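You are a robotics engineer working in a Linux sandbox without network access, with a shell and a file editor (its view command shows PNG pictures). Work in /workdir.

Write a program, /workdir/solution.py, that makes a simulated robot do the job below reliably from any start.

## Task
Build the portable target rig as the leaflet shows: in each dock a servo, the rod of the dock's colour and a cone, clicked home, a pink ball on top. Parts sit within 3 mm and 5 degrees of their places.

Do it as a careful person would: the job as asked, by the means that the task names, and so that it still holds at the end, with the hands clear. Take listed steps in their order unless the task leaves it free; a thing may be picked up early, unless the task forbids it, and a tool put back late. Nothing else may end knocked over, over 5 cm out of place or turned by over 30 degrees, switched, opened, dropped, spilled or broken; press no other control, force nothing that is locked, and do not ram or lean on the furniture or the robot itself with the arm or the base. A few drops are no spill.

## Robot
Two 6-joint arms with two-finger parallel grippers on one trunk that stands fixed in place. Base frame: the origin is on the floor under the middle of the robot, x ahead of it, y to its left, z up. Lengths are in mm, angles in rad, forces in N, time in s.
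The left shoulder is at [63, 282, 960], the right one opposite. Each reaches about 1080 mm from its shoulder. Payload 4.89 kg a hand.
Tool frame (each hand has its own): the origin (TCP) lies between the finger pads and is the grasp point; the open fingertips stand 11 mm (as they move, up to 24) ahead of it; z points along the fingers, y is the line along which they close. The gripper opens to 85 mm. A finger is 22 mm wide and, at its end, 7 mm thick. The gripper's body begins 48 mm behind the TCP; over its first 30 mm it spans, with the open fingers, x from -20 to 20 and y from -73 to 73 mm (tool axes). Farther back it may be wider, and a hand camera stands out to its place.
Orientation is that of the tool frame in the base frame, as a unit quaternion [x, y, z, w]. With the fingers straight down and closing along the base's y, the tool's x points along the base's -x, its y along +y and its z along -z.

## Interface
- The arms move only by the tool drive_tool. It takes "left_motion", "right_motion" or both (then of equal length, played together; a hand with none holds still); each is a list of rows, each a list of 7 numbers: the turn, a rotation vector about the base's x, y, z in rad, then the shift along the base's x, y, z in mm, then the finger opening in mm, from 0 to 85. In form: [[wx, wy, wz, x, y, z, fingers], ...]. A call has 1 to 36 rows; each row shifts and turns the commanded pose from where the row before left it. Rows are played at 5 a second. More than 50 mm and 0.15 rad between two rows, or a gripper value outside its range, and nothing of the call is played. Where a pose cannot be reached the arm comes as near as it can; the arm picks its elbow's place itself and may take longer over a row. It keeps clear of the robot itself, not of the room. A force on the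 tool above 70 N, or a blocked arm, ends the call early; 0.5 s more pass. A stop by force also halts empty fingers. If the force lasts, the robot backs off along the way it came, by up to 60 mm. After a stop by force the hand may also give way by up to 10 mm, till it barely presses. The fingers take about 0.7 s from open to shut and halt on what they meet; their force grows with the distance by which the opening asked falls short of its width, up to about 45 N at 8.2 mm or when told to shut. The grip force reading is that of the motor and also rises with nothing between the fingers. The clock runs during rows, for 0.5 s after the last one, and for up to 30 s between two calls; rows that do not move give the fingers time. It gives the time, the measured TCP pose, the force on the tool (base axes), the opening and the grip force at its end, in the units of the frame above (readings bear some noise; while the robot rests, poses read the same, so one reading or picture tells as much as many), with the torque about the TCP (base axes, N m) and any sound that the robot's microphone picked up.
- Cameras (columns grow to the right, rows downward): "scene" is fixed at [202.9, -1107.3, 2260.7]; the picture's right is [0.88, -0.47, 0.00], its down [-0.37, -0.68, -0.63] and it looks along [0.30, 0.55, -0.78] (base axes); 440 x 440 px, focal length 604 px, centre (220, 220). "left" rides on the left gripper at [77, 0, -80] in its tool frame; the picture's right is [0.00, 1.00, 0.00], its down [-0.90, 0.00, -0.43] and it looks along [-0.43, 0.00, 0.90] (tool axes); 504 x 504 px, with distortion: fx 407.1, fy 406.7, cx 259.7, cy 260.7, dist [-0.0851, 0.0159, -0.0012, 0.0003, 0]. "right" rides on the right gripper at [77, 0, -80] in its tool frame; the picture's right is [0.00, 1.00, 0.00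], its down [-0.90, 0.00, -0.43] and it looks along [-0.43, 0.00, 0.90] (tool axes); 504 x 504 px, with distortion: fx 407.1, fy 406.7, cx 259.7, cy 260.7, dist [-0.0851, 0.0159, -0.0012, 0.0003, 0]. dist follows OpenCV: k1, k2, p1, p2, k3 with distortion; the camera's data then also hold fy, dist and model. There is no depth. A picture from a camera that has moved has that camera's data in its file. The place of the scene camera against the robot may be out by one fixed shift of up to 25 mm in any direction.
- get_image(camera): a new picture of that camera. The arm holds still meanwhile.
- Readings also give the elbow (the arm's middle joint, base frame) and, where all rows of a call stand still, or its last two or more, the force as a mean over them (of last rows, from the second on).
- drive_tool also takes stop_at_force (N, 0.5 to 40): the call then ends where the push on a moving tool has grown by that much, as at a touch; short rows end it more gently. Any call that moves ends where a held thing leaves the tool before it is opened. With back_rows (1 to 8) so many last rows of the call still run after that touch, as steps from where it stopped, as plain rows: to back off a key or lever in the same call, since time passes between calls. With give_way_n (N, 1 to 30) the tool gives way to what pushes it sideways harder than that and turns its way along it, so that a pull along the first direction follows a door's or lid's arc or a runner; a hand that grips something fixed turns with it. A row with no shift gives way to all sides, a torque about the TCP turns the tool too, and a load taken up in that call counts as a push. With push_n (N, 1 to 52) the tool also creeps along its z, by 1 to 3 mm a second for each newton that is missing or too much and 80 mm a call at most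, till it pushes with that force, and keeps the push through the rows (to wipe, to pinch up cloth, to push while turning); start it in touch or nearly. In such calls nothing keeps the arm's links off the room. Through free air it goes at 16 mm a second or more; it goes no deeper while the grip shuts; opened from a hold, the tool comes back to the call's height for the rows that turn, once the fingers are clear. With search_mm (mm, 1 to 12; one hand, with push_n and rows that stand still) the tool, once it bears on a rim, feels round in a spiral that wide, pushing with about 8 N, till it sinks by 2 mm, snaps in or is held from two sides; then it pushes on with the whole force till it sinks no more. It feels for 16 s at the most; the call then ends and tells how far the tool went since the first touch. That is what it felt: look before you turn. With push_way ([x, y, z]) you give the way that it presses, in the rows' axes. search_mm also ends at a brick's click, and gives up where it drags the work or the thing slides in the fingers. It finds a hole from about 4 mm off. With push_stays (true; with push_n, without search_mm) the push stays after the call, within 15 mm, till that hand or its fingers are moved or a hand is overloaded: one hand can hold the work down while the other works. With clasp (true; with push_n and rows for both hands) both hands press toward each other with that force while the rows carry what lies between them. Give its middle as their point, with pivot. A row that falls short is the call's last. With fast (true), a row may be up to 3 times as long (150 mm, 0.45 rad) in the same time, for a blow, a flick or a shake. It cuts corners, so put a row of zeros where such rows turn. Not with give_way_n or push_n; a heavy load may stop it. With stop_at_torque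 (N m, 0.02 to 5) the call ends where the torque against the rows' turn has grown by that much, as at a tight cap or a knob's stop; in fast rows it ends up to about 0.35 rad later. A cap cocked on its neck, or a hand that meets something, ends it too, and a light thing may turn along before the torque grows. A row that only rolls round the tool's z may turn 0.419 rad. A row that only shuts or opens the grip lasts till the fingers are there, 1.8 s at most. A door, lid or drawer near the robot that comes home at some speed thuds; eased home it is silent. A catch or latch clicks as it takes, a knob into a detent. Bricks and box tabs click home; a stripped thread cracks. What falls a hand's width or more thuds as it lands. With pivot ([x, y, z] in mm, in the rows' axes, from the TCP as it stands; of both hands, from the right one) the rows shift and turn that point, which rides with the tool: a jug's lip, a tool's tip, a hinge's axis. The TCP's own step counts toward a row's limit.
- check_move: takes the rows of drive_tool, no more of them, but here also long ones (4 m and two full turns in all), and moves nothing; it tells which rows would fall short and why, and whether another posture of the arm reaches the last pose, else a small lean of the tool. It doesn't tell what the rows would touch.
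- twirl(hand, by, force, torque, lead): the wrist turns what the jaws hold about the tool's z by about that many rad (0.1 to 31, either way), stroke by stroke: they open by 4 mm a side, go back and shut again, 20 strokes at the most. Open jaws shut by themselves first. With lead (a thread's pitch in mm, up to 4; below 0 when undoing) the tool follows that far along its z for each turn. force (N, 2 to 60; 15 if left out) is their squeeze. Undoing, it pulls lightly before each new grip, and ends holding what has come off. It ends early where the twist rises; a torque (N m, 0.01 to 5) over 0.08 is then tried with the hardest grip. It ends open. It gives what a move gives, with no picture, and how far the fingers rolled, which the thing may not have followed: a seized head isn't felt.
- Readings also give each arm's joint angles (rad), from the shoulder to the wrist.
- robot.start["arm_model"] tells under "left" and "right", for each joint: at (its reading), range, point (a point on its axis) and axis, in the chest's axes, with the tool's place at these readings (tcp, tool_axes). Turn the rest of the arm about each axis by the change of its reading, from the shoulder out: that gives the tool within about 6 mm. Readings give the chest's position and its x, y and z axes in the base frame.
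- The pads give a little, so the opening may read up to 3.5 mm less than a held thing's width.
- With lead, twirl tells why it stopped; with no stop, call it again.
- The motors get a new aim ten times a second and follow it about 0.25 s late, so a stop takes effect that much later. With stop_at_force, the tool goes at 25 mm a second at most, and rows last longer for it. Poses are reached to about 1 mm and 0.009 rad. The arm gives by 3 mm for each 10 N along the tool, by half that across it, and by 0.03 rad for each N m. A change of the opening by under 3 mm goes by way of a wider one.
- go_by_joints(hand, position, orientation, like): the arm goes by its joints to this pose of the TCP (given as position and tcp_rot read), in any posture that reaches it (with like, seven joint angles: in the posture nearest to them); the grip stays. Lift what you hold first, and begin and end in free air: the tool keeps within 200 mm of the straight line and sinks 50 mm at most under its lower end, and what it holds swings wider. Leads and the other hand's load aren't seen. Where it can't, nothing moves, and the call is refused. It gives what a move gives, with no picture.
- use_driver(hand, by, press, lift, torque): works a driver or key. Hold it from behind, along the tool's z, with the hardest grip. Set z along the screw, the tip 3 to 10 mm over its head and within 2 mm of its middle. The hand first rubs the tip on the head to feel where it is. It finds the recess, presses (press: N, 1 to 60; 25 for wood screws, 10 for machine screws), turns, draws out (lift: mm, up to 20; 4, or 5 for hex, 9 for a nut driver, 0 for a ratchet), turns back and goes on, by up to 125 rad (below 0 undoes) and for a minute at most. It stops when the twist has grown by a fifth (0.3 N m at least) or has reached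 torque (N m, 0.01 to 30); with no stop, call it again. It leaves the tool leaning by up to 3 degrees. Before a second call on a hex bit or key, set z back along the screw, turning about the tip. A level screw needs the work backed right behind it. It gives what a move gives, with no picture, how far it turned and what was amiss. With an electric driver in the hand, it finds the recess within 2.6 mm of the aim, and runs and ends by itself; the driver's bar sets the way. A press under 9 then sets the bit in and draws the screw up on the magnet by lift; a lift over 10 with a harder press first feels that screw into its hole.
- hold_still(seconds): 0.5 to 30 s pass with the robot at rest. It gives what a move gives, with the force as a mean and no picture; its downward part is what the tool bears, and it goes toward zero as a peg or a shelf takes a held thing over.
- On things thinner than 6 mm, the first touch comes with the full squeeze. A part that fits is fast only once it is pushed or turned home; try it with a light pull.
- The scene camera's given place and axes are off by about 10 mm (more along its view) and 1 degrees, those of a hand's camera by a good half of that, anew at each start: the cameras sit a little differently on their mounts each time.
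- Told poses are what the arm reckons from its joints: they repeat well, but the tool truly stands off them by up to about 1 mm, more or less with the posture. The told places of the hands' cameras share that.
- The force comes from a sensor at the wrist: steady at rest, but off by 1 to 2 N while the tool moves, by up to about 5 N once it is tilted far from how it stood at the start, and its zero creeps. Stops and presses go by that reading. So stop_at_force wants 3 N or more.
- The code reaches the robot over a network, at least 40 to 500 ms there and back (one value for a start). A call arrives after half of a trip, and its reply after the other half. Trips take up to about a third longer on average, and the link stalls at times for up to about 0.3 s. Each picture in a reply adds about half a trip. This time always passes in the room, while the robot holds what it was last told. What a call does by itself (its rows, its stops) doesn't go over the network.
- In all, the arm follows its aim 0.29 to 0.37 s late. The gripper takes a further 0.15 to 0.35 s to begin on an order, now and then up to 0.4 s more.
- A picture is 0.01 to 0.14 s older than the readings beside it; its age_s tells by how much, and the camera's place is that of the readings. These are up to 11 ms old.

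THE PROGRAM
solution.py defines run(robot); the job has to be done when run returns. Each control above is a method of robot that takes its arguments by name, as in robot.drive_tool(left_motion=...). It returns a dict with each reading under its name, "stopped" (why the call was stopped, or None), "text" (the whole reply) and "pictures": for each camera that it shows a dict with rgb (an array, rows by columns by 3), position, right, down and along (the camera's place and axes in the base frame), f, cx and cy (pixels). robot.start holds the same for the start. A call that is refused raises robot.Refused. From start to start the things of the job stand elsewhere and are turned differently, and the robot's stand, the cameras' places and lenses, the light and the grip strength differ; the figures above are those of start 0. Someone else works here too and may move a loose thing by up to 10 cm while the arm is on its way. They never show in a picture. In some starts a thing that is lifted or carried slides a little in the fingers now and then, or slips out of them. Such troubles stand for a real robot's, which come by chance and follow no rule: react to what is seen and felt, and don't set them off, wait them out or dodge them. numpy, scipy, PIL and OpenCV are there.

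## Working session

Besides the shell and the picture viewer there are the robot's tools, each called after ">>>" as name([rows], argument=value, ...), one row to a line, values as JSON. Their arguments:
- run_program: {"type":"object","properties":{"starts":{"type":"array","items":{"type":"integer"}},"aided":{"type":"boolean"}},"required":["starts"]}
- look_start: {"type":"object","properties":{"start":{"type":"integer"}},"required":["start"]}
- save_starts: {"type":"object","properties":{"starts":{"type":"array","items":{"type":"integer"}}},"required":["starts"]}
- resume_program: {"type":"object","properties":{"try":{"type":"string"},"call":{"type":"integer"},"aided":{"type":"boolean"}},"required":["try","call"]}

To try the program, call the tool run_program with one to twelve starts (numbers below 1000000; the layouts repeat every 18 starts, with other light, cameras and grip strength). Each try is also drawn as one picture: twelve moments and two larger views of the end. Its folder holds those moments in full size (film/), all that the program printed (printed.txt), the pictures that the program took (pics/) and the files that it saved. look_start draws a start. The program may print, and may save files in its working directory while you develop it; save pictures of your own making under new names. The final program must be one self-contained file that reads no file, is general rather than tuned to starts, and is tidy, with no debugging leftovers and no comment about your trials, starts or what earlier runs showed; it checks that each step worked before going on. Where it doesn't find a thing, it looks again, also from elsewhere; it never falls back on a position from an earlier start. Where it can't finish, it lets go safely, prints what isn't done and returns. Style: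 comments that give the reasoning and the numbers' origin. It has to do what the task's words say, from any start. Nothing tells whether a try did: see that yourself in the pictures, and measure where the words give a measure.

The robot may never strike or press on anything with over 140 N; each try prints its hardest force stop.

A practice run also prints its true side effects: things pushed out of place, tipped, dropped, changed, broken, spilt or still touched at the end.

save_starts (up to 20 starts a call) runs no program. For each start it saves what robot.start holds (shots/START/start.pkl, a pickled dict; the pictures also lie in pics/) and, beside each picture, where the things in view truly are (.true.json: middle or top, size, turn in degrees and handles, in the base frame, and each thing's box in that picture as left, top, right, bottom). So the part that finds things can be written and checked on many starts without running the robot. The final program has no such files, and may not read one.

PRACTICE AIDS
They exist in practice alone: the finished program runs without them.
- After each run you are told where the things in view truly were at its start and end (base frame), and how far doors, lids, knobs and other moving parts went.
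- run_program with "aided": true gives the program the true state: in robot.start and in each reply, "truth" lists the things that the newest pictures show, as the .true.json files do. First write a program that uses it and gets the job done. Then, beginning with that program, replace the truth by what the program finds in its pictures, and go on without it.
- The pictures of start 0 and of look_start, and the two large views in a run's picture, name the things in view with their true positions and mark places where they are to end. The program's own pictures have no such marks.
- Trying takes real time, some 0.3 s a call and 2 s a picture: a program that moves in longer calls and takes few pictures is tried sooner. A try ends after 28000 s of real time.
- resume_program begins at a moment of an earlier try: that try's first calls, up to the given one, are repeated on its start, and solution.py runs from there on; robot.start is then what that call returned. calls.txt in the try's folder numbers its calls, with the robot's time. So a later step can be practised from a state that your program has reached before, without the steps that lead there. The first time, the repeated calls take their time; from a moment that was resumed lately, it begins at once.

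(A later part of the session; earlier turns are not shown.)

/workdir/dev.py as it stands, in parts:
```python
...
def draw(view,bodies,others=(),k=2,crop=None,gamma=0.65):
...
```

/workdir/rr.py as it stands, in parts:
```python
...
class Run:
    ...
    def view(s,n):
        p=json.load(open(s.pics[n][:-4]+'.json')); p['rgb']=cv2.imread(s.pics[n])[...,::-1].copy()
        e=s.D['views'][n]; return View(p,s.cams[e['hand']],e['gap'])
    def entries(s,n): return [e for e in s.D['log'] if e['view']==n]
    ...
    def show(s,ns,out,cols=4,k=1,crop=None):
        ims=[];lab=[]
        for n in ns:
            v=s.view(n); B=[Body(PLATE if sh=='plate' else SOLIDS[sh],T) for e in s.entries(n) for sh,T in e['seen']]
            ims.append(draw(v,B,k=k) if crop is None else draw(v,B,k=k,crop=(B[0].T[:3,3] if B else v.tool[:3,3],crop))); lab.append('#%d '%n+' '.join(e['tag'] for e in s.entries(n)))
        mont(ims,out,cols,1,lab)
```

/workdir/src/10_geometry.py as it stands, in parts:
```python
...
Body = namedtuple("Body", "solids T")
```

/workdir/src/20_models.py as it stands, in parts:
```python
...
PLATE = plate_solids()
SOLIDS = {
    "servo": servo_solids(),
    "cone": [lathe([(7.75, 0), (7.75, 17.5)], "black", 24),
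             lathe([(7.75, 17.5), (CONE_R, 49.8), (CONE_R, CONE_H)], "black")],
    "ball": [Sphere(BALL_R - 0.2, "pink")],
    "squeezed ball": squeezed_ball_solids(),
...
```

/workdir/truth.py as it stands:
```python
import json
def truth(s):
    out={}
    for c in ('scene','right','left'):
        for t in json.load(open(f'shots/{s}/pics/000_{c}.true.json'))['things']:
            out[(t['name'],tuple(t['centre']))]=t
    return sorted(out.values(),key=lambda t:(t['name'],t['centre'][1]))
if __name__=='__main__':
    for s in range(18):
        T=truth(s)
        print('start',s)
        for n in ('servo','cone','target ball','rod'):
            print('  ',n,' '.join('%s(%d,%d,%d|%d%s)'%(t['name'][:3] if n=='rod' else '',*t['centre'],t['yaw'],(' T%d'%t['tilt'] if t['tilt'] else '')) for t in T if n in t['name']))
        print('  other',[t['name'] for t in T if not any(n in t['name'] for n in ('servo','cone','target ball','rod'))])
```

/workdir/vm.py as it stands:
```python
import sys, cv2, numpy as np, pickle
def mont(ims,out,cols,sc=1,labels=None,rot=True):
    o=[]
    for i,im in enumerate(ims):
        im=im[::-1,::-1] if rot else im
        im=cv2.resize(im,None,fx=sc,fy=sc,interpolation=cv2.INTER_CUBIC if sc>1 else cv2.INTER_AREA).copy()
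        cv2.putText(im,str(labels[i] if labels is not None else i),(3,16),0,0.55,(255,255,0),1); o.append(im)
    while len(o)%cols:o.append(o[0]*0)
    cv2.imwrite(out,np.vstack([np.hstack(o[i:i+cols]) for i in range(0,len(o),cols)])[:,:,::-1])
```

```bash
cd /workdir; cat src/30_vision.py src/35_plate.py src/37_ground.py; cat rr.py
```

```text
# ---------------------------------------------------------------------------
# Pictures, and fitting shapes to the edges in them
# ---------------------------------------------------------------------------
class Camera:
    """What is learned about a hand camera: how it really sits, its lens's scale and its colour for the table."""

    def __init__(self):
        self.mount, self.zoom, self.grey = np.eye(4), 1.0, np.full(3, 128.0)


def chroma(colour):
    """Colour without brightness, so that shade does not change it."""
    level = np.log(np.asarray(colour) + 0.04)
    return level - level.mean(-1, keepdims=True)


HUES = ["table", "wood", "pink", "red", "blue", "yellow", "green"]
SIGNS = ["black", "white"] + HUES[2:]


class View:
    """One picture of a hand camera."""

    def __init__(self, picture, camera, gap):
        self.camera, self.gap = camera, gap
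        self.rgb = np.asarray(picture["rgb"], np.uint8)
        # Lens blur mixes light, not picture values: edges lie true only with the gamma of 2.2 undone.
        self.light = cv2.GaussianBlur((self.rgb / np.float32(255)) ** 2.2, (0, 0), 0.7)
        self.size = self.rgb.shape[1::-1]
        self.told_focal = np.array([picture["f"], picture["fy"]], float)
        self.centre = np.array([picture["cx"], picture["cy"]], float)
        self.dist = np.array(picture["dist"], float)
        axes = np.array([picture[k] for k in ("right", "down", "along")], float).T
        self.told = pose(picture["position"], Rotation.from_matrix(axes).as_matrix())
        self.nudge, self.known_signs = np.eye(4), None

    @property
    def T(self):
        return self.told @ self.nudge @ self.camera.mount

    @property
    def focal(self):
        return self.told_focal * self.camera.zoom

    @property
    def tool(self):
        return self.told @ self.nudge @ inverse(CAMERA_IN_TOOL)

    @property
    def colour(self):
        """The picture in multiples of the table's colour."""
        return cv2.GaussianBlur(self.rgb.astype(np.float32), (0, 0), 0.8) / self.camera.grey.astype(np.float32)

    @cached_property
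    def hue(self):
        """For each pixel the index of the nearest of HUES; dark pixels have none and count as grey."""
        known = chroma([LOOKS[name] for name in HUES]).astype(np.float32)
        nearest = ((known ** 2).sum(1) - 2 * chroma(self.colour) @ known.T).argmin(2)
        return np.where(self.colour.max(2) > 0.3, nearest, 0).astype(np.uint8)

    def mask(self, name):
        return (self.hue == HUES.index(name)).astype(np.uint8)

    def blobs(self, name, least):
        """Centres (px) of the patches of a colour that have at least so many pixels."""
        _, _, stats, centres = cv2.connectedComponentsWithStats(self.mask(name))
        return centres[1:][stats[1:, cv2.CC_STAT_AREA] >= least]

    def fingers(self):
        return [Body(solids, self.tool @ T) for solids, T in finger_bodies(self.gap)]

    def covered(self, bodies):
        """A coarse mask of the pixels that show these bodies."""
        uv = np.mgrid[0:self.size[1]:4, 0:self.size[0]:4][::-1].transpose(1, 2, 0) + 1.5
        hit = cast(self.T[:3, 3], self.rays(uv), bodies)[2].reshape(uv.shape[:2]) >= 0
        return cv2.resize(hit.astype(np.float32), self.size)

    @cached_property
    def open(self):
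        """Where the picture shows the room and not the fingers."""
        return cv2.erode((self.covered(self.fingers()) < 0.1).astype(np.uint8), np.ones((9, 9)))

    def shows(self, point):
        uv = self.project(point)
        return bool(self.within(uv, 10) and self.open[int(uv[1]), int(uv[0])])

    def signs(self, plate):
        """How much each pixel looks like each of SIGNS. Black is under 40 % of what would show without it."""
        if self.known_signs is None:
            behind = 1 - 0.4 * self.covered([Body(PLATE[:1], plate)])
            level = self.colour.mean(2)
            black = np.clip((0.64 - level / behind) / 0.22, 0, 1) * (self.hue < 2)
            white = np.clip((level - 0.5) / 0.2, 0, 1) * (self.hue < 2)
            self.known_signs = np.dstack([black, white] + [self.mask(name) for name in HUES[2:]]).astype(np.float16)
        return self.known_signs

    def pixels(self, q):
        """Pixels of points given in the camera's frame; points far outside the lens's field stay outside."""
        xy = q[..., :2] / np.maximum(q[..., 2:], 1e-3)
        x, y = xy[..., 0], xy[..., 1]
        r2 = np.minimum(x * x + y * y, 1.5)
        k1, k2, p1, p2, k3 = self.dist
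        radial = 1 + r2 * (k1 + r2 * (k2 + r2 * k3))
        xc, yc = np.clip(x, -1, 1), np.clip(y, -1, 1)
        bent = np.stack([x * radial + 2 * p1 * xc * yc + p2 * (r2 + 2 * xc * xc),
                         y * radial + p1 * (r2 + 2 * yc * yc) + 2 * p2 * xc * yc], -1)
        return bent * self.focal + self.centre

    def project(self, points):
        return self.pixels(apply(inverse(self.T), points))

    def rays(self, uv):
        """Unit directions in the base frame through pixels."""
        K = np.array([[self.focal[0], 0, self.centre[0]], [0, self.focal[1], self.centre[1]], [0, 0, 1]])
        xy = cv2.undistortPoints(np.asarray(uv, float).reshape(-1, 1, 2), K, self.dist).reshape(-1, 2)
        return unit(np.c_[xy, np.ones(len(xy))]) @ self.T[:3, :3].T

    def on_plane(self, uv, z):
        eye, rays = self.T[:3, 3], self.rays(uv)
        return eye + rays * ((z - eye[2]) / np.minimum(rays[:, 2], -0.05))[:, None]

    def within(self, uv, border=0):
        return ((uv >= border) & (uv <= np.array(self.size) - 1 - border)).all(-1)

    def sample(self, image, uv):
        count = uv.size // 2
        grid = np.resize(uv.astype(np.float32), (count // 1000 + 1, min(count + 1, 1000), 2))
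        out = cv2.remap(image, grid, None, cv2.INTER_LINEAR, borderMode=cv2.BORDER_REPLICATE)
        return out.reshape((-1,) + image.shape[2:])[:count].reshape(uv.shape[:-1] + image.shape[2:])


def cast(eye, rays, bodies):
    """For each ray the distance to the first solid, that solid's colour and the index of its body."""
    depth, owner = np.full(len(rays), np.inf), np.full(len(rays), -1)
    colour = np.tile(LOOKS["table"], (len(rays), 1))
    for index, body in enumerate(bodies):
        own_eye, own_rays = (eye - body.T[:3, 3]) @ body.T[:3, :3], rays @ body.T[:3, :3]
        for solid in body.solids:
            to = solid.middle - own_eye
            near = np.flatnonzero(to @ to - np.maximum(own_rays @ to, 0) ** 2 < solid.radius ** 2)
            if len(near):
                t = solid.hit(own_eye, own_rays[near])
                first = t < depth[near]
                depth[near[first]], owner[near[first]] = t[first], index
                colour[near[first]] = LOOKS[solid.look]
    return depth, colour, owner


Outline = namedtuple("Outline", "points normals weights contrast expected")


def outline(view, body, others, spacing=3.0):
    """Points of a body (own frame) where the picture should show an edge, with the colour step there."""
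    to_camera = inverse(view.T) @ body.T
    eye = inverse(to_camera)[:3, 3]
    parts = []
    for solid in body.solids:
        a, b = solid.rim(eye)
        ahead = np.minimum(apply(to_camera, a)[:, 2], apply(to_camera, b)[:, 2]) > 20
        a, b = a[ahead], b[ahead]
        length = norm(view.pixels(apply(to_camera, b)) - view.pixels(apply(to_camera, a)), axis=1)
        count = np.clip(np.ceil(length / spacing), 1, 60).astype(int)
        edge = np.repeat(np.arange(len(a)), count)
        share = (np.arange(len(edge)) - np.repeat(np.cumsum(count) - count, count) + 0.5) / count[edge]
        points = a[edge] + (b - a)[edge] * share[:, None]
        parts.append((points, unit(b - a)[edge], np.minimum(length / count / spacing, 2)[edge],
                      np.tile(solid.inside, (len(edge), 1)), np.tile(LOOKS[solid.look], (len(edge), 1))))
    points, tangent, weights, inside, colour = (np.concatenate(c) for c in zip(*parts))
    uv = view.pixels(apply(to_camera, points))
    along = unit(view.pixels(apply(to_camera, points + 0.1 * tangent)) - uv)
    normals = along[:, ::-1] * (1, -1)
    inward = view.pixels(apply(to_camera, points + 0.01 * (inside - points))) - uv
    normals *= -np.sign((normals * inward).sum(1))[:, None]
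    seen = np.flatnonzero(view.within(uv, 4) & (weights > 0.05))
    if not len(seen):
        return Outline(points[:0], normals[:0], weights[:0], colour[:0], weights[:0])
    # Two rays on each side of an edge tell whether it is hidden and what lies behind it.
    probes = uv[seen] + np.array([-2.0, -0.4, 0.4, 2.5])[:, None, None] * normals[seen]
    depth, shown, owner = cast(view.T[:3, 3], view.rays(probes), [body] + list(others))
    depth, shown, owner = depth.reshape(4, -1), shown.reshape(4, -1, 3), owner.reshape(4, -1)
    distance = norm(points[seen] - eye, axis=1)
    contrast = colour[seen] - shown[2]
    good = ((owner[:2] == 0).all(0) & (norm(shown[1] - colour[seen], axis=1) < 0.01)
            & ((depth[2:] > distance - 4) | (owner[2:] == 0)).all(0)
            & (norm(contrast, axis=1) > 0.45) & (norm(shown[3] - colour[seen], axis=1) > 0.3))
    seen = seen[good]
    expected = norm(np.log((colour[seen] + 0.1) / (shown[2, good] + 0.1)), axis=1)
    return Outline(points[seen], normals[seen], weights[seen], unit(contrast[good]), expected)


def find_edges(view, uv, normals, contrast, reach):
    """Along each normal: the offset (px) of the best edge with the expected colour step, and its strength."""
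    steps = np.arange(-reach - 2, reach + 2.01, 0.5)
    profile = view.sample(view.light, uv[:, None] + steps[:, None] * normals[:, None])
    # Ratios choose the edge, so that black on the dark plate counts as much as the plate on the table.
    ratio = (np.log(profile ** (1 / 2.2) + 0.05) * contrast[:, None]).sum(2)
    drop = (ratio[:, :-4] - ratio[:, 4:])[:, 2:-2]
    best = (drop * (1 - 0.5 * (steps[4:-4] / reach) ** 2)).argmax(1)
    rows = np.arange(len(uv))
    # Differences place it: their peak lies on the edge, whatever the blur.
    level = (profile * contrast[:, None]).sum(2)
    slope = level[:, :-2] - level[:, 2:]
    window = best[:, None] + np.arange(1, 6)
    peak = window[rows, slope[rows[:, None], window].argmax(1)]
    left, mid, right = (slope[rows, peak + k] for k in (-1, 0, 1))
    fine = np.clip(0.5 * (right - left) / np.maximum(2 * mid - left - right, 1e-6), -1, 1)
    return steps[peak + 1] + 0.5 * fine, drop[rows, best]


def pixel_jacobian(view, T, points, normals):
    """How a twist of a body at T moves its points along the normals in the picture."""
    to_camera = inverse(view.T) @ T
    uv = view.pixels(apply(to_camera, points))
    by_shift = np.stack([((view.pixels(apply(to_camera, points + 0.01 * e)) - uv) * normals).sum(1)
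                         for e in np.eye(3)], 1) / 0.01
    return np.c_[np.cross(points, by_shift), by_shift]


def edge_terms(view, body, line, reach):
    """Edge offsets, their weights, their derivatives by a twist of the body, and the share found in place."""
    uv = view.project(apply(body.T, line.points))
    offset, strength = find_edges(view, uv, line.normals, line.contrast, reach)
    sure = np.clip(strength / (0.05 + 0.06 * line.expected) - 1, 0, 1)
    weights = line.weights * sure / (1 + (offset / (0.15 * reach + 0.1)) ** 2)
    hits = line.weights @ (sure * (np.abs(offset) < 1.3))
    return offset, weights, pixel_jacobian(view, body.T, line.points, line.normals), hits


def carry(T):
    """The matrix that turns a small twist of a frame into the twist of a frame that lies at T in it."""
    R, (x, y, z) = T[:3, :3], T[:3, 3]
    return np.block([[R.T, np.zeros((3, 3))], [-R.T @ np.array([[0, -z, y], [z, 0, -x], [-y, x, 0]]), R.T]])


# A told camera place is off by about 0.4 mm and 1.5 mrad, differently in each posture.
POSE_NOISE = np.r_[[0.0015] * 3, [0.4] * 3]
# Along the view a fit is worse than that: there it rests on apparent size, which a tenth of a millimetre upsets.
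VIEW_NOISE = POSE_NOISE + 1.4 * np.eye(6)[5]
# Edge samples 3 px apart share their errors, so each counts as if it were 1 px off.
EDGE_NOISE = 1.0
Fit = namedtuple("Fit", "T quality length sigma")


def fit(solids, start, spread, about, views, others=(), reaches=(8, 5, 3, 3, 2)):
    """Fit a body's pose to the edges in some views.

    spread tells how far it may be turned and shifted from start, in the frame that has the pose about."""
    C = carry(inverse(start) @ about)
    T, prior = start, (C.T / np.square(spread)) @ C
    H, found, length = prior, 0.0, 0.0
    for round_, reach in enumerate(reaches):
        if round_ % 2 == 0:
            lines = [outline(v, Body(solids, T), list(others) + v.fingers()) for v in views]
        H, g, found, length = prior.copy(), prior @ twist_between(T, start), 0.0, 0.0
        for view, line in zip(views, lines):
            if len(line.points) < 4:
                continue
            offset, weights, J, hits = edge_terms(view, Body(solids, T), line, reach)
            A, b = (J.T * weights) @ J / EDGE_NOISE ** 2, (J.T * weights) @ offset / EDGE_NOISE ** 2
            # However many edges a view has, it cannot place the body better than its own pose is known.
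            C = carry(inverse(view.T) @ T) * VIEW_NOISE
            damp = np.linalg.inv(np.eye(6) + A @ C @ C.T)
            H, g = H + damp @ A, g + damp @ b
            found, length = found + hits, length + line.weights.sum()
        T = twisted(T, np.linalg.solve(H, g))
    # The 10 keep a body that is all but hidden from getting a good mark for a few lucky edges.
    return Fit(T, found / (length + 10), length, np.sqrt(np.abs(np.diag(np.linalg.inv(H)))))


# ---------------------------------------------------------------------------
# The plate: finding it, and calibrating the cameras on it
# ---------------------------------------------------------------------------
LABELS = {colour: np.array([x - LABEL_BEFORE_DOCK, y, PLATE_H]) for colour, (x, y) in DOCK_AT.items() if colour in HUES}


def table_colour(views):
    """Of the nearly grey things in the work area, plate and parts are darker than the table, and few are paler."""
    area = np.mgrid[620:1050:6, -550:550:6, TABLE_Z:TABLE_Z + 1].reshape(3, -1).T
    colours = []
    for view in views:
        uv = view.project(area)
        colours.append(view.sample(view.rgb, uv[view.within(uv, 30)]))
    colours = np.vstack(colours)
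    colours = colours[norm(chroma(colours), axis=1) < 0.27]
    low, high = np.percentile(colours[:, 1], (50, 80))
    return np.median(colours[(colours[:, 1] >= low) & (colours[:, 1] <= high)], axis=0)


def find_plate(views):
    """The plate's rough pose from its coloured labels, or None: any two propose one, and most sightings win."""
    seen = {colour: np.vstack([np.zeros((0, 3))] + [view.on_plane(uv, TABLE_Z + PLATE_H) for view in views
                                                    for uv in view.blobs(colour, 40)]) for colour in LABELS}
    best, best_score = None, 2.5
    for a, b in itertools.combinations(LABELS, 2):
        for p, q in itertools.product(seen[a], seen[b]):
            if abs(norm(q - p) - norm(LABELS[b] - LABELS[a])) < 12:
                R = turn((heading(q - p) - heading(LABELS[b] - LABELS[a])) * EZ)
                T = pose((p + q) / 2 - R @ (LABELS[a] + LABELS[b]) / 2, R)
                nearness = [np.exp(-(norm(seen[c] - apply(T, LABELS[c]), axis=1) / 8) ** 2) for c in LABELS]
                score = sum(n.max(initial=0) + 0.05 * n.sum() for n in nearness)
                if score > best_score:
                    best, best_score = T, score
    return best


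def label_terms(view, plate, reach):
    """Like edge_terms, for the centres of the labels: these tell a pose that is still far off."""
    points, offsets = [], []
    for colour, at in LABELS.items():
        uv = view.project(apply(plate, at))
        away = view.blobs(colour, 40) - uv
        if len(away) and view.within(uv, 10):
            points.append(at)
            offsets.append(away[norm(away, axis=1).argmin()])
    offsets = np.reshape(offsets, (-1, 2))
    weights = np.repeat(0.25 / (1 + (norm(offsets, axis=1) / (0.3 * reach)) ** 4), 2)
    points, normals = np.repeat(np.reshape(points, (-1, 3)), 2, axis=0), np.tile(np.eye(2), (len(offsets), 1))
    return points, normals, offsets.ravel(), weights, pixel_jacobian(view, plate, points, normals)


def calibrate(views, plate):
    """Adjust the cameras' mounts and lenses, each view's pose and the plate together; return the plate's Fit.

    The plate lies flat on the table. Mounts are off by about 6 mm and 0.6 degrees, lenses by under 1 %."""
    cameras = list(dict.fromkeys(view.camera for view in views))
    first_view = 6 + 7 * len(cameras)
    spread = np.r_[1e-5, 1e-5, 1, 100, 100, 0.01, np.tile([0.01] * 3 + [6] * 3 + [0.01], len(cameras)),
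                   np.tile(POSE_NOISE, len(views))]
    for reach in (100, 50, 25, 15, 8, 6, 4, 3, 3, 2, 2):
        state = np.r_[np.zeros(6),
                      np.ravel([np.r_[twist_between(np.eye(4), c.mount), c.zoom - 1] for c in cameras]),
                      np.ravel([twist_between(np.eye(4), view.nudge) for view in views])]
        H, g, found, length = np.diag(spread ** -2.0), -state / spread ** 2, 0.0, 0.0
        for index, view in enumerate(views):
            if reach > 10:
                points, normals, offset, weights, J = label_terms(view, plate, reach)
            else:
                line = outline(view, Body(PLATE, plate), view.fingers(), spacing=5)
                if len(line.points) < 4:
                    continue
                points, normals = line.points, line.normals
                offset, weights, J, hits = edge_terms(view, Body(PLATE, plate), line, reach)
                found, length = found + hits, length + line.weights.sum()
            A = np.zeros((len(offset), len(spread)))
            own, lens = first_view + 6 * index, 6 + 7 * cameras.index(view.camera)
            A[:, :6] = J
            A[:, lens:lens + 6] = -J @ carry(inverse(view.T) @ plate)
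            A[:, lens + 6] = ((view.project(apply(plate, points)) - view.centre) * normals).sum(1)
            A[:, own:own + 6] = -J @ carry(inverse(view.told @ view.nudge) @ plate)
            H, g = H + (A.T * weights) @ A, g + (A.T * weights) @ offset
        step = np.linalg.solve(H, g)
        plate = twisted(plate, step[:6])
        for camera, change in zip(cameras, step[6:first_view].reshape(-1, 7)):
            camera.mount, camera.zoom = twisted(camera.mount, change[:6]), camera.zoom + change[6]
        for view, change in zip(views, step[first_view:].reshape(-1, 6)):
            view.nudge = twisted(view.nudge, change)
    return Fit(plate, found / max(length, 1), length, np.sqrt(np.diag(np.linalg.inv(H)))[:6])


# ---------------------------------------------------------------------------
# The ground: a map of the table with all that is not a part
# ---------------------------------------------------------------------------
class Ground:
    """Heights on a grid whose rows run along x: plate, docks, wooden boards and tall things at the back."""

    CELL, ORIGIN, SHAPE = 2.0, np.array([540.0, -800.0]), (360, 800)
    TALL = 340.0

    def __init__(self, views, plate, parts=()):
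        self.plate = plate
        self.xy = np.indices(self.SHAPE).transpose(1, 2, 0) * self.CELL + self.ORIGIN
        clear = [view.open * (view.covered([part.body for part in parts]) < 0.05) for view in views]
        colour = self.from_above(views, clear, TABLE_Z)
        level, tinted = colour.mean(2), norm(chroma(colour), axis=2) > 0.22
        on_plate = self.seen_from(plate)
        plate_top = (np.abs(on_plate) < PLATE_HALF).all(2)

        # The floor, and the gaps to the next tables, are dark.
        grey = max(self.patches(self.opened((level > 0.65) & ~tinted, 12)), key=np.sum)
        self.table = self.hull(grey)

        self.height = np.where(plate_top, PLATE_H, 0.0)
        for at in DOCK_AT.values():
            self.height[(np.abs(on_plate - at) < (17, 21)).all(2)] = DOCK_RIM
        self.bodies = [Body(PLATE, plate)]
        # The rod rack is 195 mm long; the two trays are 220 and 240 mm long, and lower.
        for top in (TRAY_H, RACK_H):
            colour = self.from_above(views, clear, TABLE_Z + top)
            wood = (norm(chroma(colour) - chroma(LOOKS["wood"]), axis=2) < 0.22) & (colour.max(2) > 0.4) & self.table
            for patch in self.patches(self.opened(wood, 4), 4000):
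                middle, size, degrees = cv2.minAreaRect(self.xy[patch].astype(np.float32))
                if (max(size) < 210) == (top == RACK_H):
                    T, half = upright((*middle, TABLE_Z), rad(degrees)), np.array(size) / 2
                    self.bodies.append(Body([box(both(half[0]), both(half[1]), (0, top), "wood")], T))
                    self.height[(np.abs(self.seen_from(T)) < half + 1).all(2)] = top
        # What is tall spoils the estimate of the lighting, so that is made again without it.
        tall = np.zeros(self.SHAPE, bool)
        for _ in range(3):
            shade = level / self.lighting(level, grey & ~plate_top & ~self.grown(tall, 20))
            tall = self.tall_things(shade, tinted)
        self.height[tall] = self.TALL
        self.bare = self.table & ~tinted & (self.height == 0) & (np.abs(shade - 0.95) < 0.3)
        for part in parts:
            self.height[(self.height == self.TALL) & (norm(self.xy - part.middle[:2], axis=2) < 42)] = 0
        self.steps = [(TABLE_Z + top, self.away_from(self.height >= top)) for top in np.unique(self.height)[1:]]

    def tall_things(self, shade, tinted):
        """Seen from the front, what is tall covers the table right up to the map's far border.

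        The leaflet is paler than the table; other things are darker, though not as black as the parts."""
        tall = np.zeros(self.SHAPE, bool)
        for odd in (self.opened((shade > 1.15) & ~tinted, 3), self.opened((shade > 0.35) & (shade < 0.76), 20)):
            for patch in self.patches(odd & self.table & (self.height == 0), 5000):
                if patch[-40].any():
                    tall |= self.grown(np.maximum.accumulate(self.hull(patch)), 4)
        return ~self.opened(~tall, 25)

    def from_above(self, views, clear, z):
        """The median colour that the views show at each cell, were it at height z (0 where none shows it)."""
        points = np.dstack([self.xy, np.full(self.SHAPE, z)])[::2, ::2]
        layers = []
        for view, mask in zip(views, clear):
            uv = view.project(points)
            seen = view.within(uv, 2) & (view.sample(mask, uv) > 0)
            layers.append(np.where(seen[..., None], view.sample(view.colour, uv), np.inf))
        layers = np.sort(layers, axis=0)
        median = np.take_along_axis(layers, np.isfinite(layers).sum(0, keepdims=True) // 2 % len(layers), 0)[0]
        return np.pad(cv2.resize(np.where(np.isfinite(median), median, 0).astype(np.float32), self.SHAPE[::-1]),
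                      ((0, 1), (0, 1), (0, 0)), "edge")[1:, 1:]

    def lighting(self, level, mask):
        """A smooth surface through the brightness of the bare table."""
        x, y = (self.xy.transpose(2, 0, 1) - self.xy.mean((0, 1))[:, None, None]) / 500
        terms = np.stack([x ** i * y ** j for i in range(3) for j in range(4 - i)], -1)
        smooth = np.ones(self.SHAPE)
        for limit in (0.3, 0.2, 0.12, 0.08):
            use = mask & (np.abs(level / smooth - 1) < limit)
            smooth = np.maximum(terms @ np.linalg.lstsq(terms[use][::7], level[use][::7], rcond=None)[0], 0.3)
        return smooth

    def away_from(self, mask):
        return cv2.distanceTransform((~mask).astype(np.uint8), cv2.DIST_L2, cv2.DIST_MASK_PRECISE) * self.CELL

    def grown(self, mask, mm):
        return self.away_from(mask) <= mm

    def opened(self, mask, mm):
        return self.grown(~self.grown(~mask, mm), mm)

    def patches(self, mask, least=0.0):
        """The connected pieces of a mask that cover at least so many square mm."""
        count, labels, stats, _ = cv2.connectedComponentsWithStats(mask.astype(np.uint8))
        return [labels == k for k in range(1, count) if stats[k, cv2.CC_STAT_AREA] * self.CELL ** 2 >= least]

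    def hull(self, mask):
        corners = cv2.convexHull(cv2.findNonZero(mask.astype(np.uint8)))
        return cv2.fillConvexPoly(np.zeros(self.SHAPE, np.uint8), corners, 1) > 0

    def seen_from(self, T):
        return (self.xy - T[:2, 3]) @ T[:2, :2]

    def cells(self, points):
        cell = np.rint((np.asarray(points)[..., :2] - self.ORIGIN) / self.CELL).astype(int)
        return np.clip(cell[..., 0], 0, self.SHAPE[0] - 1), np.clip(cell[..., 1], 0, self.SHAPE[1] - 1)

    def read(self, image, points):
        return image[self.cells(points)]

    def distance(self, points):
        cells, z = self.cells(points), points[..., 2]
        least = z - TABLE_Z
        for top, away in self.steps:
            beside = away[cells]
            least = np.minimum(least, np.where(beside > 0, np.hypot(beside, np.maximum(z - top, 0)), z - top))
        return least


class UnseenGround:
    """Before the first look: things may stand anywhere up to the height of the longest rod, and tall ones at the back."""

    @staticmethod
    def distance(points):
        x, z = points[..., 0], points[..., 2] - TABLE_Z
        return np.minimum(z - max(ROD_LENGTH.values()) - 10, np.hypot(np.maximum(970 - x, 0), np.maximum(z - Ground.TALL, 0)))
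from dev import *
start=pickle.load(open('shots/0/start.pkl','rb'))
arms={h:Arm(h,start) for h in HANDS}
class Run:
    def __init__(s,name):
        s.dir=glob.glob(f'/workdir/runs/{name}')[0]; s.D=pickle.load(open(s.dir+'/dump.pkl','rb'))
        s.pics=sorted(glob.glob(s.dir+'/pics/*.png'),key=lambda f:int(os.path.basename(f).split('_')[0]))[3:]
        s.cams={h:Camera() for h in HANDS}
        for h,(m,z,g) in s.D['cams'].items(): s.cams[h].mount,s.cams[h].zoom,s.cams[h].grey=m,z,g
        s.plate=s.D['plate']
    def view(s,n):
        p=json.load(open(s.pics[n][:-4]+'.json')); p['rgb']=cv2.imread(s.pics[n])[...,::-1].copy()
        e=s.D['views'][n]; return View(p,s.cams[e['hand']],e['gap'])
    def entries(s,n): return [e for e in s.D['log'] if e['view']==n]
    def parts(s,n): return [Part(*p) for p in s.entries(n)[0]['parts']]
    def ground(s):
        if s.D.get('ground'):
            g=Ground.__new__(Ground); g.__dict__.update(s.D['ground']); g.xy=np.indices(g.SHAPE).transpose(1,2,0)*g.CELL+g.ORIGIN
            g.bodies=[Body(PLATE,g.plate)]+[Body([Polytope(c,'wood')],T) for c,T in g.boards]
            g.steps=[(TABLE_Z+top,g.away_from(g.height>=top)) for top in np.unique(g.height)[1:]]
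            return g
        return Ground([s.view(n) for n in range(22)],s.plate,[Part(*p) for p in s.D['log'][0]['parts']])
    def show(s,ns,out,cols=4,k=1,crop=None):
        ims=[];lab=[]
        for n in ns:
            v=s.view(n); B=[Body(PLATE if sh=='plate' else SOLIDS[sh],T) for e in s.entries(n) for sh,T in e['seen']]
            ims.append(draw(v,B,k=k) if crop is None else draw(v,B,k=k,crop=(B[0].T[:3,3] if B else v.tool[:3,3],crop))); lab.append('#%d '%n+' '.join(e['tag'] for e in s.entries(n)))
        mont(ims,out,cols,1,lab)
```

```bash
cd /workdir; cat dev.py; python3 -c "
from rr import *
R=Run('013_start13')
R.show([66,67,68,72,250,321,370,419],'/tmp/a.png',4)
"
```

```text
import os; os.environ['OMP_NUM_THREADS']=os.environ['OPENBLAS_NUM_THREADS']='1'
import glob,pickle,time,sys,json
for _f in sorted(glob.glob('/workdir/src/*.py')): exec(compile(open(_f).read(),_f,'exec'))
from vm import mont
np.set_printoptions(precision=2,suppress=True,linewidth=170)
def draw(view,bodies,others=(),k=2,crop=None,gamma=0.65):
    im=cv2.resize((255*(view.rgb/255.)**gamma).astype(np.uint8),None,fx=k,fy=k,interpolation=cv2.INTER_CUBIC)
    for b in bodies:
        l=outline(view,b,[o for o in list(others)+list(bodies) if o.T is not b.T]+view.fingers())
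        if not len(l.points): continue
        uv=view.project(apply(b.T,l.points))
        off,st=find_edges(view,uv,l.normals,l.contrast,3)
        for p,o,s in zip(uv,off,st):
            q=np.round((p+.5)*k-.5).astype(int); im[max(q[1],0):q[1]+1+(k>1.5),max(q[0],0):q[0]+1+(k>1.5)]=(0,255,0) if abs(o)<1.3 and s>.1 else (255,0,0)
    if crop is not None:
        c,w=crop; c=np.round(view.project(c)*k).astype(int); im=cv2.copyMakeBorder(im,w,w,w,w,cv2.BORDER_CONSTANT); c=np.clip(c,0,int(504*k)-1); im=im[c[1]:c[1]+2*w,c[0]:c[0]+2*w]
    return im
from truth import truth
def load(s,cal=True):
    f=glob.glob(f'/workdir/runs/00[678]_start{s}/views.pkl')[0]
    S=pickle.load(open(f,'rb')); cams={h:Camera() for h in HANDS}
    V=[View(e['pic'],cams[e['hand']],85) for e in S]
    for v,e in zip(V,S): v.tag,v.hand=e['tag'],e['hand']
    for h in HANDS: cams[h].grey=table_colour([v for v in V if v.hand==h and v.tag=='survey'])
    cf=f'/workdir/cache/cal{s}.pkl'
    if cal and os.path.exists(cf):
        plate,ms,nd=pickle.load(open(cf,'rb'))
        for h in HANDS: cams[h].mount,cams[h].zoom=ms[h]
        for v,n in zip(V,nd): v.nudge=n
        return V,plate
    P=find_plate([v for v in V if v.hand=='left' and v.tag=='survey'])
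    F=calibrate(V,P); os.makedirs('/workdir/cache',exist_ok=True)
    pickle.dump((F.T,{h:(c.mount,c.zoom) for h,c in cams.items()},[v.nudge for v in V]),open(cf,'wb'))
    print(s,F.T[:3,3],'%.2f'%np.degrees(heading(F.T[:3,0])),'q %.2f'%F.quality,*[f'{twist_between(np.eye(4),c.mount)*[57.3,57.3,57.3,1,1,1]} {c.zoom:.4f}' for c in cams.values()])
    return V,F.T
```

View /tmp/a.png

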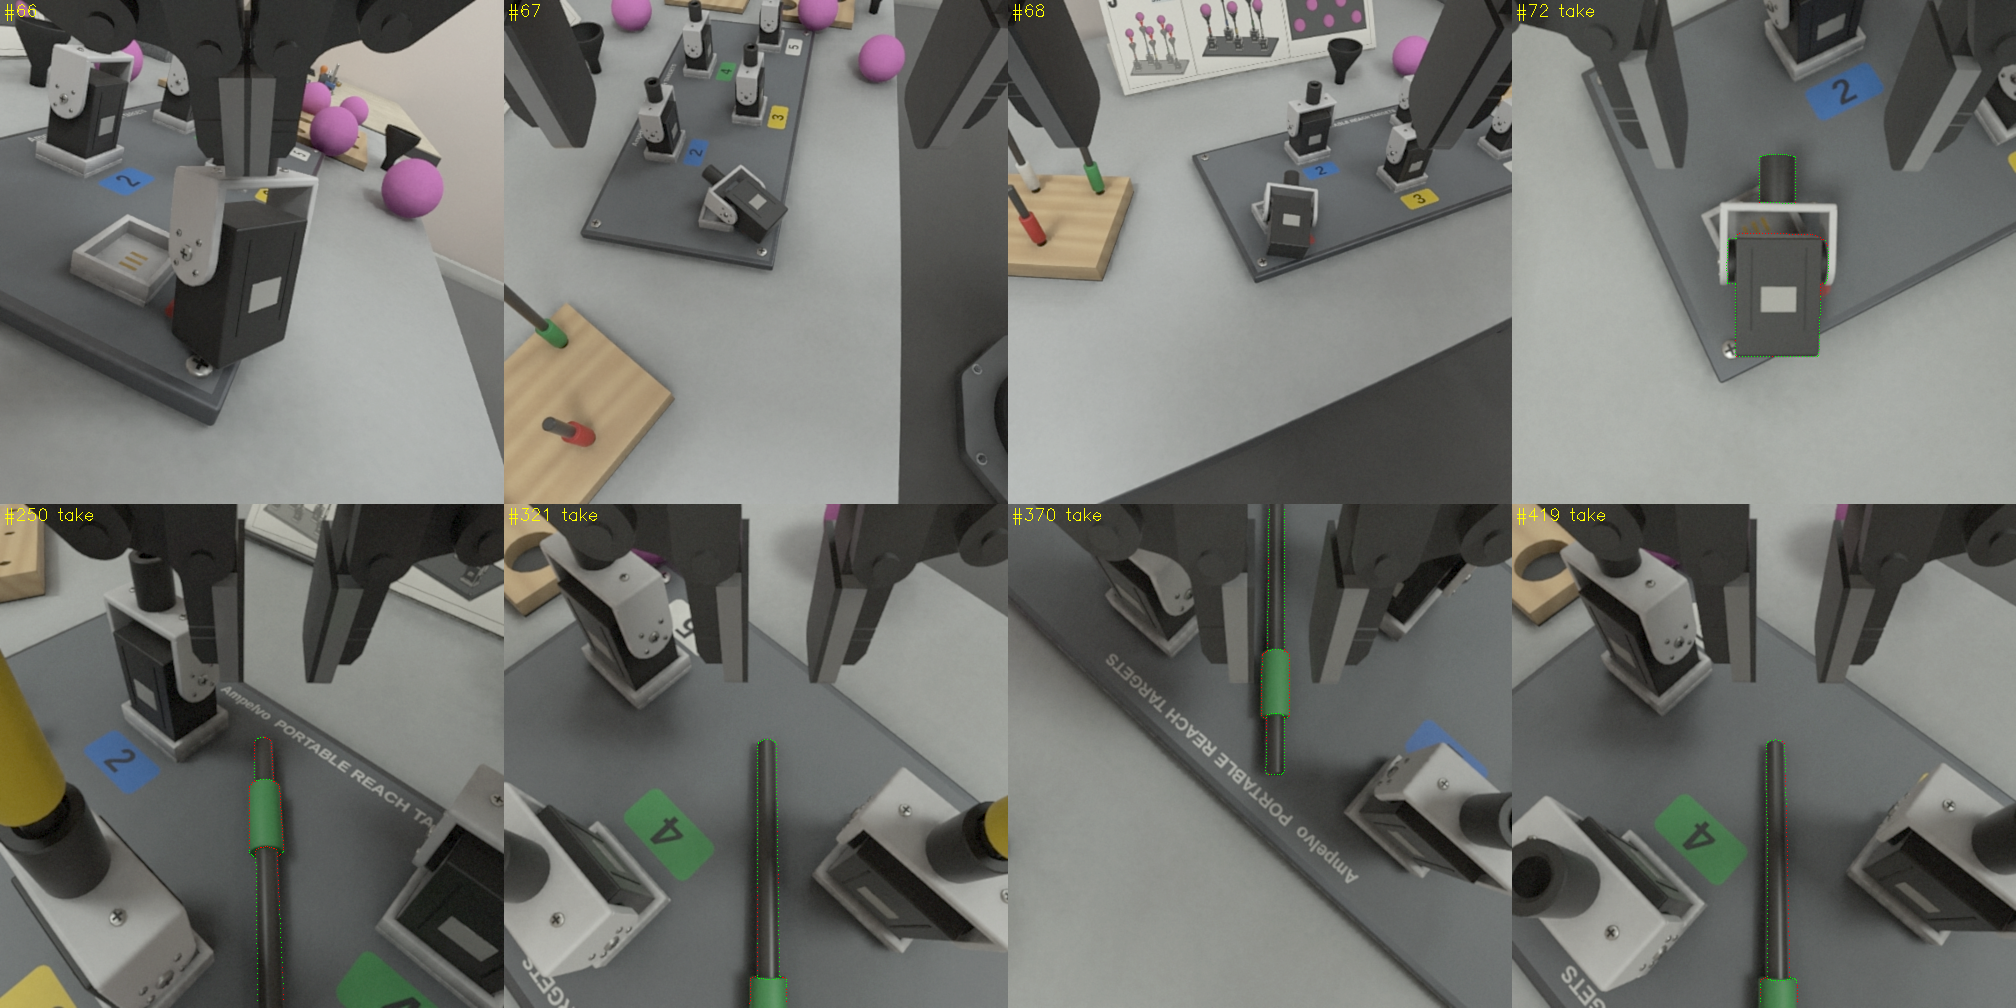

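```bash
cd /workdir; for s in 10 11 12; do echo == $s; grep -n -E "PRINT|DROP" -B4 -A3 runs/013_start$s/log.txt | grep -v -E "(  press|inspect|seat #|after #|set \[|stock)" | grep -E "PRINT the (fing|green rod c|red rod is|green rod is|ball is|servo has slid|servo is)" -B4 -A3 | cut -d- -f2- | cut -c1-150; done
```

```text
== 10
-
 797.4 move right red(731,180,745 l89)->red cost 10.6 tilt 36 w8
 806.4 take #118  0.68 [-0.1 0.9 -0.0 -0.9 -0.7 -1.2]
 812.1 shut 0.00 8
175: 815.7 PRINT the fingers did not get the red rod; looking again
 836.5 found red [731.9 180.4 746.6] 89.68
 836.5 move left red(731,180,746 l89)->red cost 10.5 tilt -45 w8
 846.9 take #124  0.31 [-0.1 -0.2 -0.0 -0.2 -0.1 0.3]
180: 846.9 PRINT the red rod is not where it was; looking again
 861.7 found red [731.8 180.5 746.6] 89.68
 869.8 move right red(731,180,746 l89)->red cost 11.2 tilt -45 w8
 876.8 take #130  0.31 [-0.1 -0.2 0.0 -0.3 -0.1 0.4]
185: 876.8 PRINT the red rod is not where it was; looking again
 896.9 found red [731.9 180.4 746.6] 89.78
 904.5 move right red(731,180,746 l89)->red cost 11.5 tilt 60 w8
-
-
1201.2 move right ball(784,-508,773 l0)->yellow cost 9.4 tilt 0 w58
-
1269.9 move right ball(951,-242,769 l0)->white cost 8.1 tilt 0 w58
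1274.0 take #184  0.83 [0.0 0.0 0.0 6.4 -5.9 -3.5]
280:1274.0 PRINT the ball is not where it was; looking again
1294.0 found ball [962.0 -243.8 769.0] 0.00
1300.2 move right ball(962,-243,768 l0)->white cost 8.3 tilt 0 w58
1305.8 take #189  0.85 [0.0 0.0 0.0 -0.0 -0.1 0.0]
== 11
93.2 960.9] 11 13
 429.1 held #68  0.70 [0.1 0.4 -0.0 0.2 0.2 -41.7] 8.10
 434.6   ! left [954.9 277.9 932.0]  {} pop, snap
 434.6 held #69  0.00 [-0.0 0.0 0.0 0.0 -0.1 0.3] 18.90
104: 440.6 PRINT the green rod could not be put in its place; looking again
 507.3 found green [948.8 347.7 775.2] 90.18
 520.0 move left green(948,347,775 l90)->green cost 6.2 tilt 36 w8
 526.7 take #92  0.42 [-0.1 2.4 0.0 -3.1 -0.1 0.5]
 532.4 shut 0.00 8
110: 535.8 PRINT the fingers did not get the green rod; looking again
 552.7 found green [948.8 348.3 775.4] 90.50
 552.7 move left green(948,348,775 l90)->green cost 6.7 tilt 45 w8
 562.8 take #96  0.49 [-0.2 2.4 -0.0 -3.1 -0.2 0.3]
-
 598.0 found green [990.5 -31.8 753.5] 90.25
 598.0 move right green(990,-31,753 l90)->green cost 9.3 tilt 60 w8
 609.3 take #103  0.59 [-0.0 0.9 -0.0 -0.8 0.6 0.3]
 615.2 shut 0.00 8
124: 618.5 PRINT the fingers did not get the green rod; looking again
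 633.1 found green [992.2 -30.5 752.5] 90.46
 640.8 move right green(992,-30,752 l90)->green cost 12.3 tilt -60 w8
 647.0 take #106  0.33 [-0.3 -2.1 0.0 3.1 0.7 -5.0]
129: 647.0 PRINT the green rod is not where it was; looking again
 660.4 found green [992.1 -30.5 752.7] 90.09
 667.9 move right green(992,-30,752 l90)->green cost 13.4 tilt 60 w8
-
== 12
 205.0 move left servo(652,167,781 l0)->white cost 4.1 tilt 32 w47
-
 241.2 move left servo(983,51,782 l0)->green cost 4.3 tilt 32 w47
 248.3 take #42  0.84 [0.0 -0.0 -0.3 0.1 0.8 -0.1]
55: 255.8 PRINT the fingers met something at the servo; looking again
 267.5 found servo [983.5 51.9 782.1] 0.00
 277.6 move left servo(873,399,782 l0)->green cost 4.5 tilt 32 w47
-
 337.9 move left servo(662,7,781 l0)->blue cost 3.7 tilt 24 w47
 346.2 take #53  0.80 [-0.0 -0.0 -0.2 -0.1 0.9 -0.1]
 354.0 shut 48.00 47.80
 356.1 held #54  0.75 [8.8 0.9 0.7 -1.3 7.9 -29.3] 48.00
78: 361.6 PRINT the servo has slid in the fingers; looking again
 376.1 found servo [670.2 7.1 781.6] 0.00
 385.1 move right servo(670,7,781 l0)->blue cost 3.9 tilt 24 w47
-
```

```bash
cd /workdir; sed -n 94,106p runs/013_start11/log.txt | cut -c1-170; sed -n 50,57p runs/013_start12/log.txt | cut -c1-170; python3 -c "
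from rr import *
R=Run('013_start10'); ims=[]
for name,ns in (('013_start10',[118,124]),('013_start11',[68,69,92,103,106]),('013_start12',[42])):
    R=Run(name)
    for n in ns:
        v=R.view(n); B=[Body(PLATE if sh=='plate' else SOLIDS[sh],T) for e in R.entries(n) for sh,T in e['seen']]
        ims.append(draw(v,B,k=1))
mont(ims,'/tmp/a.png',4,1,[str(i) for i in range(8)])
"
```

```text
 404.1   press [0.8 -0.0 0.2] True [-0.2 -0.2 -0.4]
 407.6 after #65  0.74 [0.0 0.0 -0.0 0.4 0.4 -0.3]
 407.6 move left green(961,278,816 l0)->green cost 4.4 tilt 24 w8
 412.3 take #66  0.72 [-0.1 0.1 0.0 0.4 0.7 0.0]
 418.6 shut 8.10 8
 421.3 held #67  0.76 [-0.0 -0.7 0.0 1.2 -0.1 0.1] 8.10
 426.4 DROP rod [866.3 -93.2 960.9] 11 13
 429.1 held #68  0.70 [0.1 0.4 -0.0 0.2 0.2 -41.7] 8.10
 434.6   ! left [954.9 277.9 932.0]  {} pop, snap
 434.6 held #69  0.00 [-0.0 0.0 0.0 0.0 -0.1 0.3] 18.90
 440.6 PRINT the green rod could not be put in its place; looking again
 507.3 found green [948.8 347.7 775.2] 90.18
 507.3 stock 20
 232.7 seat #40  0.69 662.58 [0.1 -0.0 0.1 0.3 -0.2 0.1]
 237.3   press [1.6 0.1 0.2] True [1.6 -2.4 0.1]
 241.2 after #41  0.74 [-0.1 -0.0 0.3 0.0 0.9 0.4]
 241.2 move left servo(983,51,782 l0)->green cost 4.3 tilt 32 w47
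 248.3 take #42  0.84 [0.0 -0.0 -0.3 0.1 0.8 -0.1]
 255.8 PRINT the fingers met something at the servo; looking again
 267.5 found servo [983.5 51.9 782.1] 0.00
 267.5 stock 20
```

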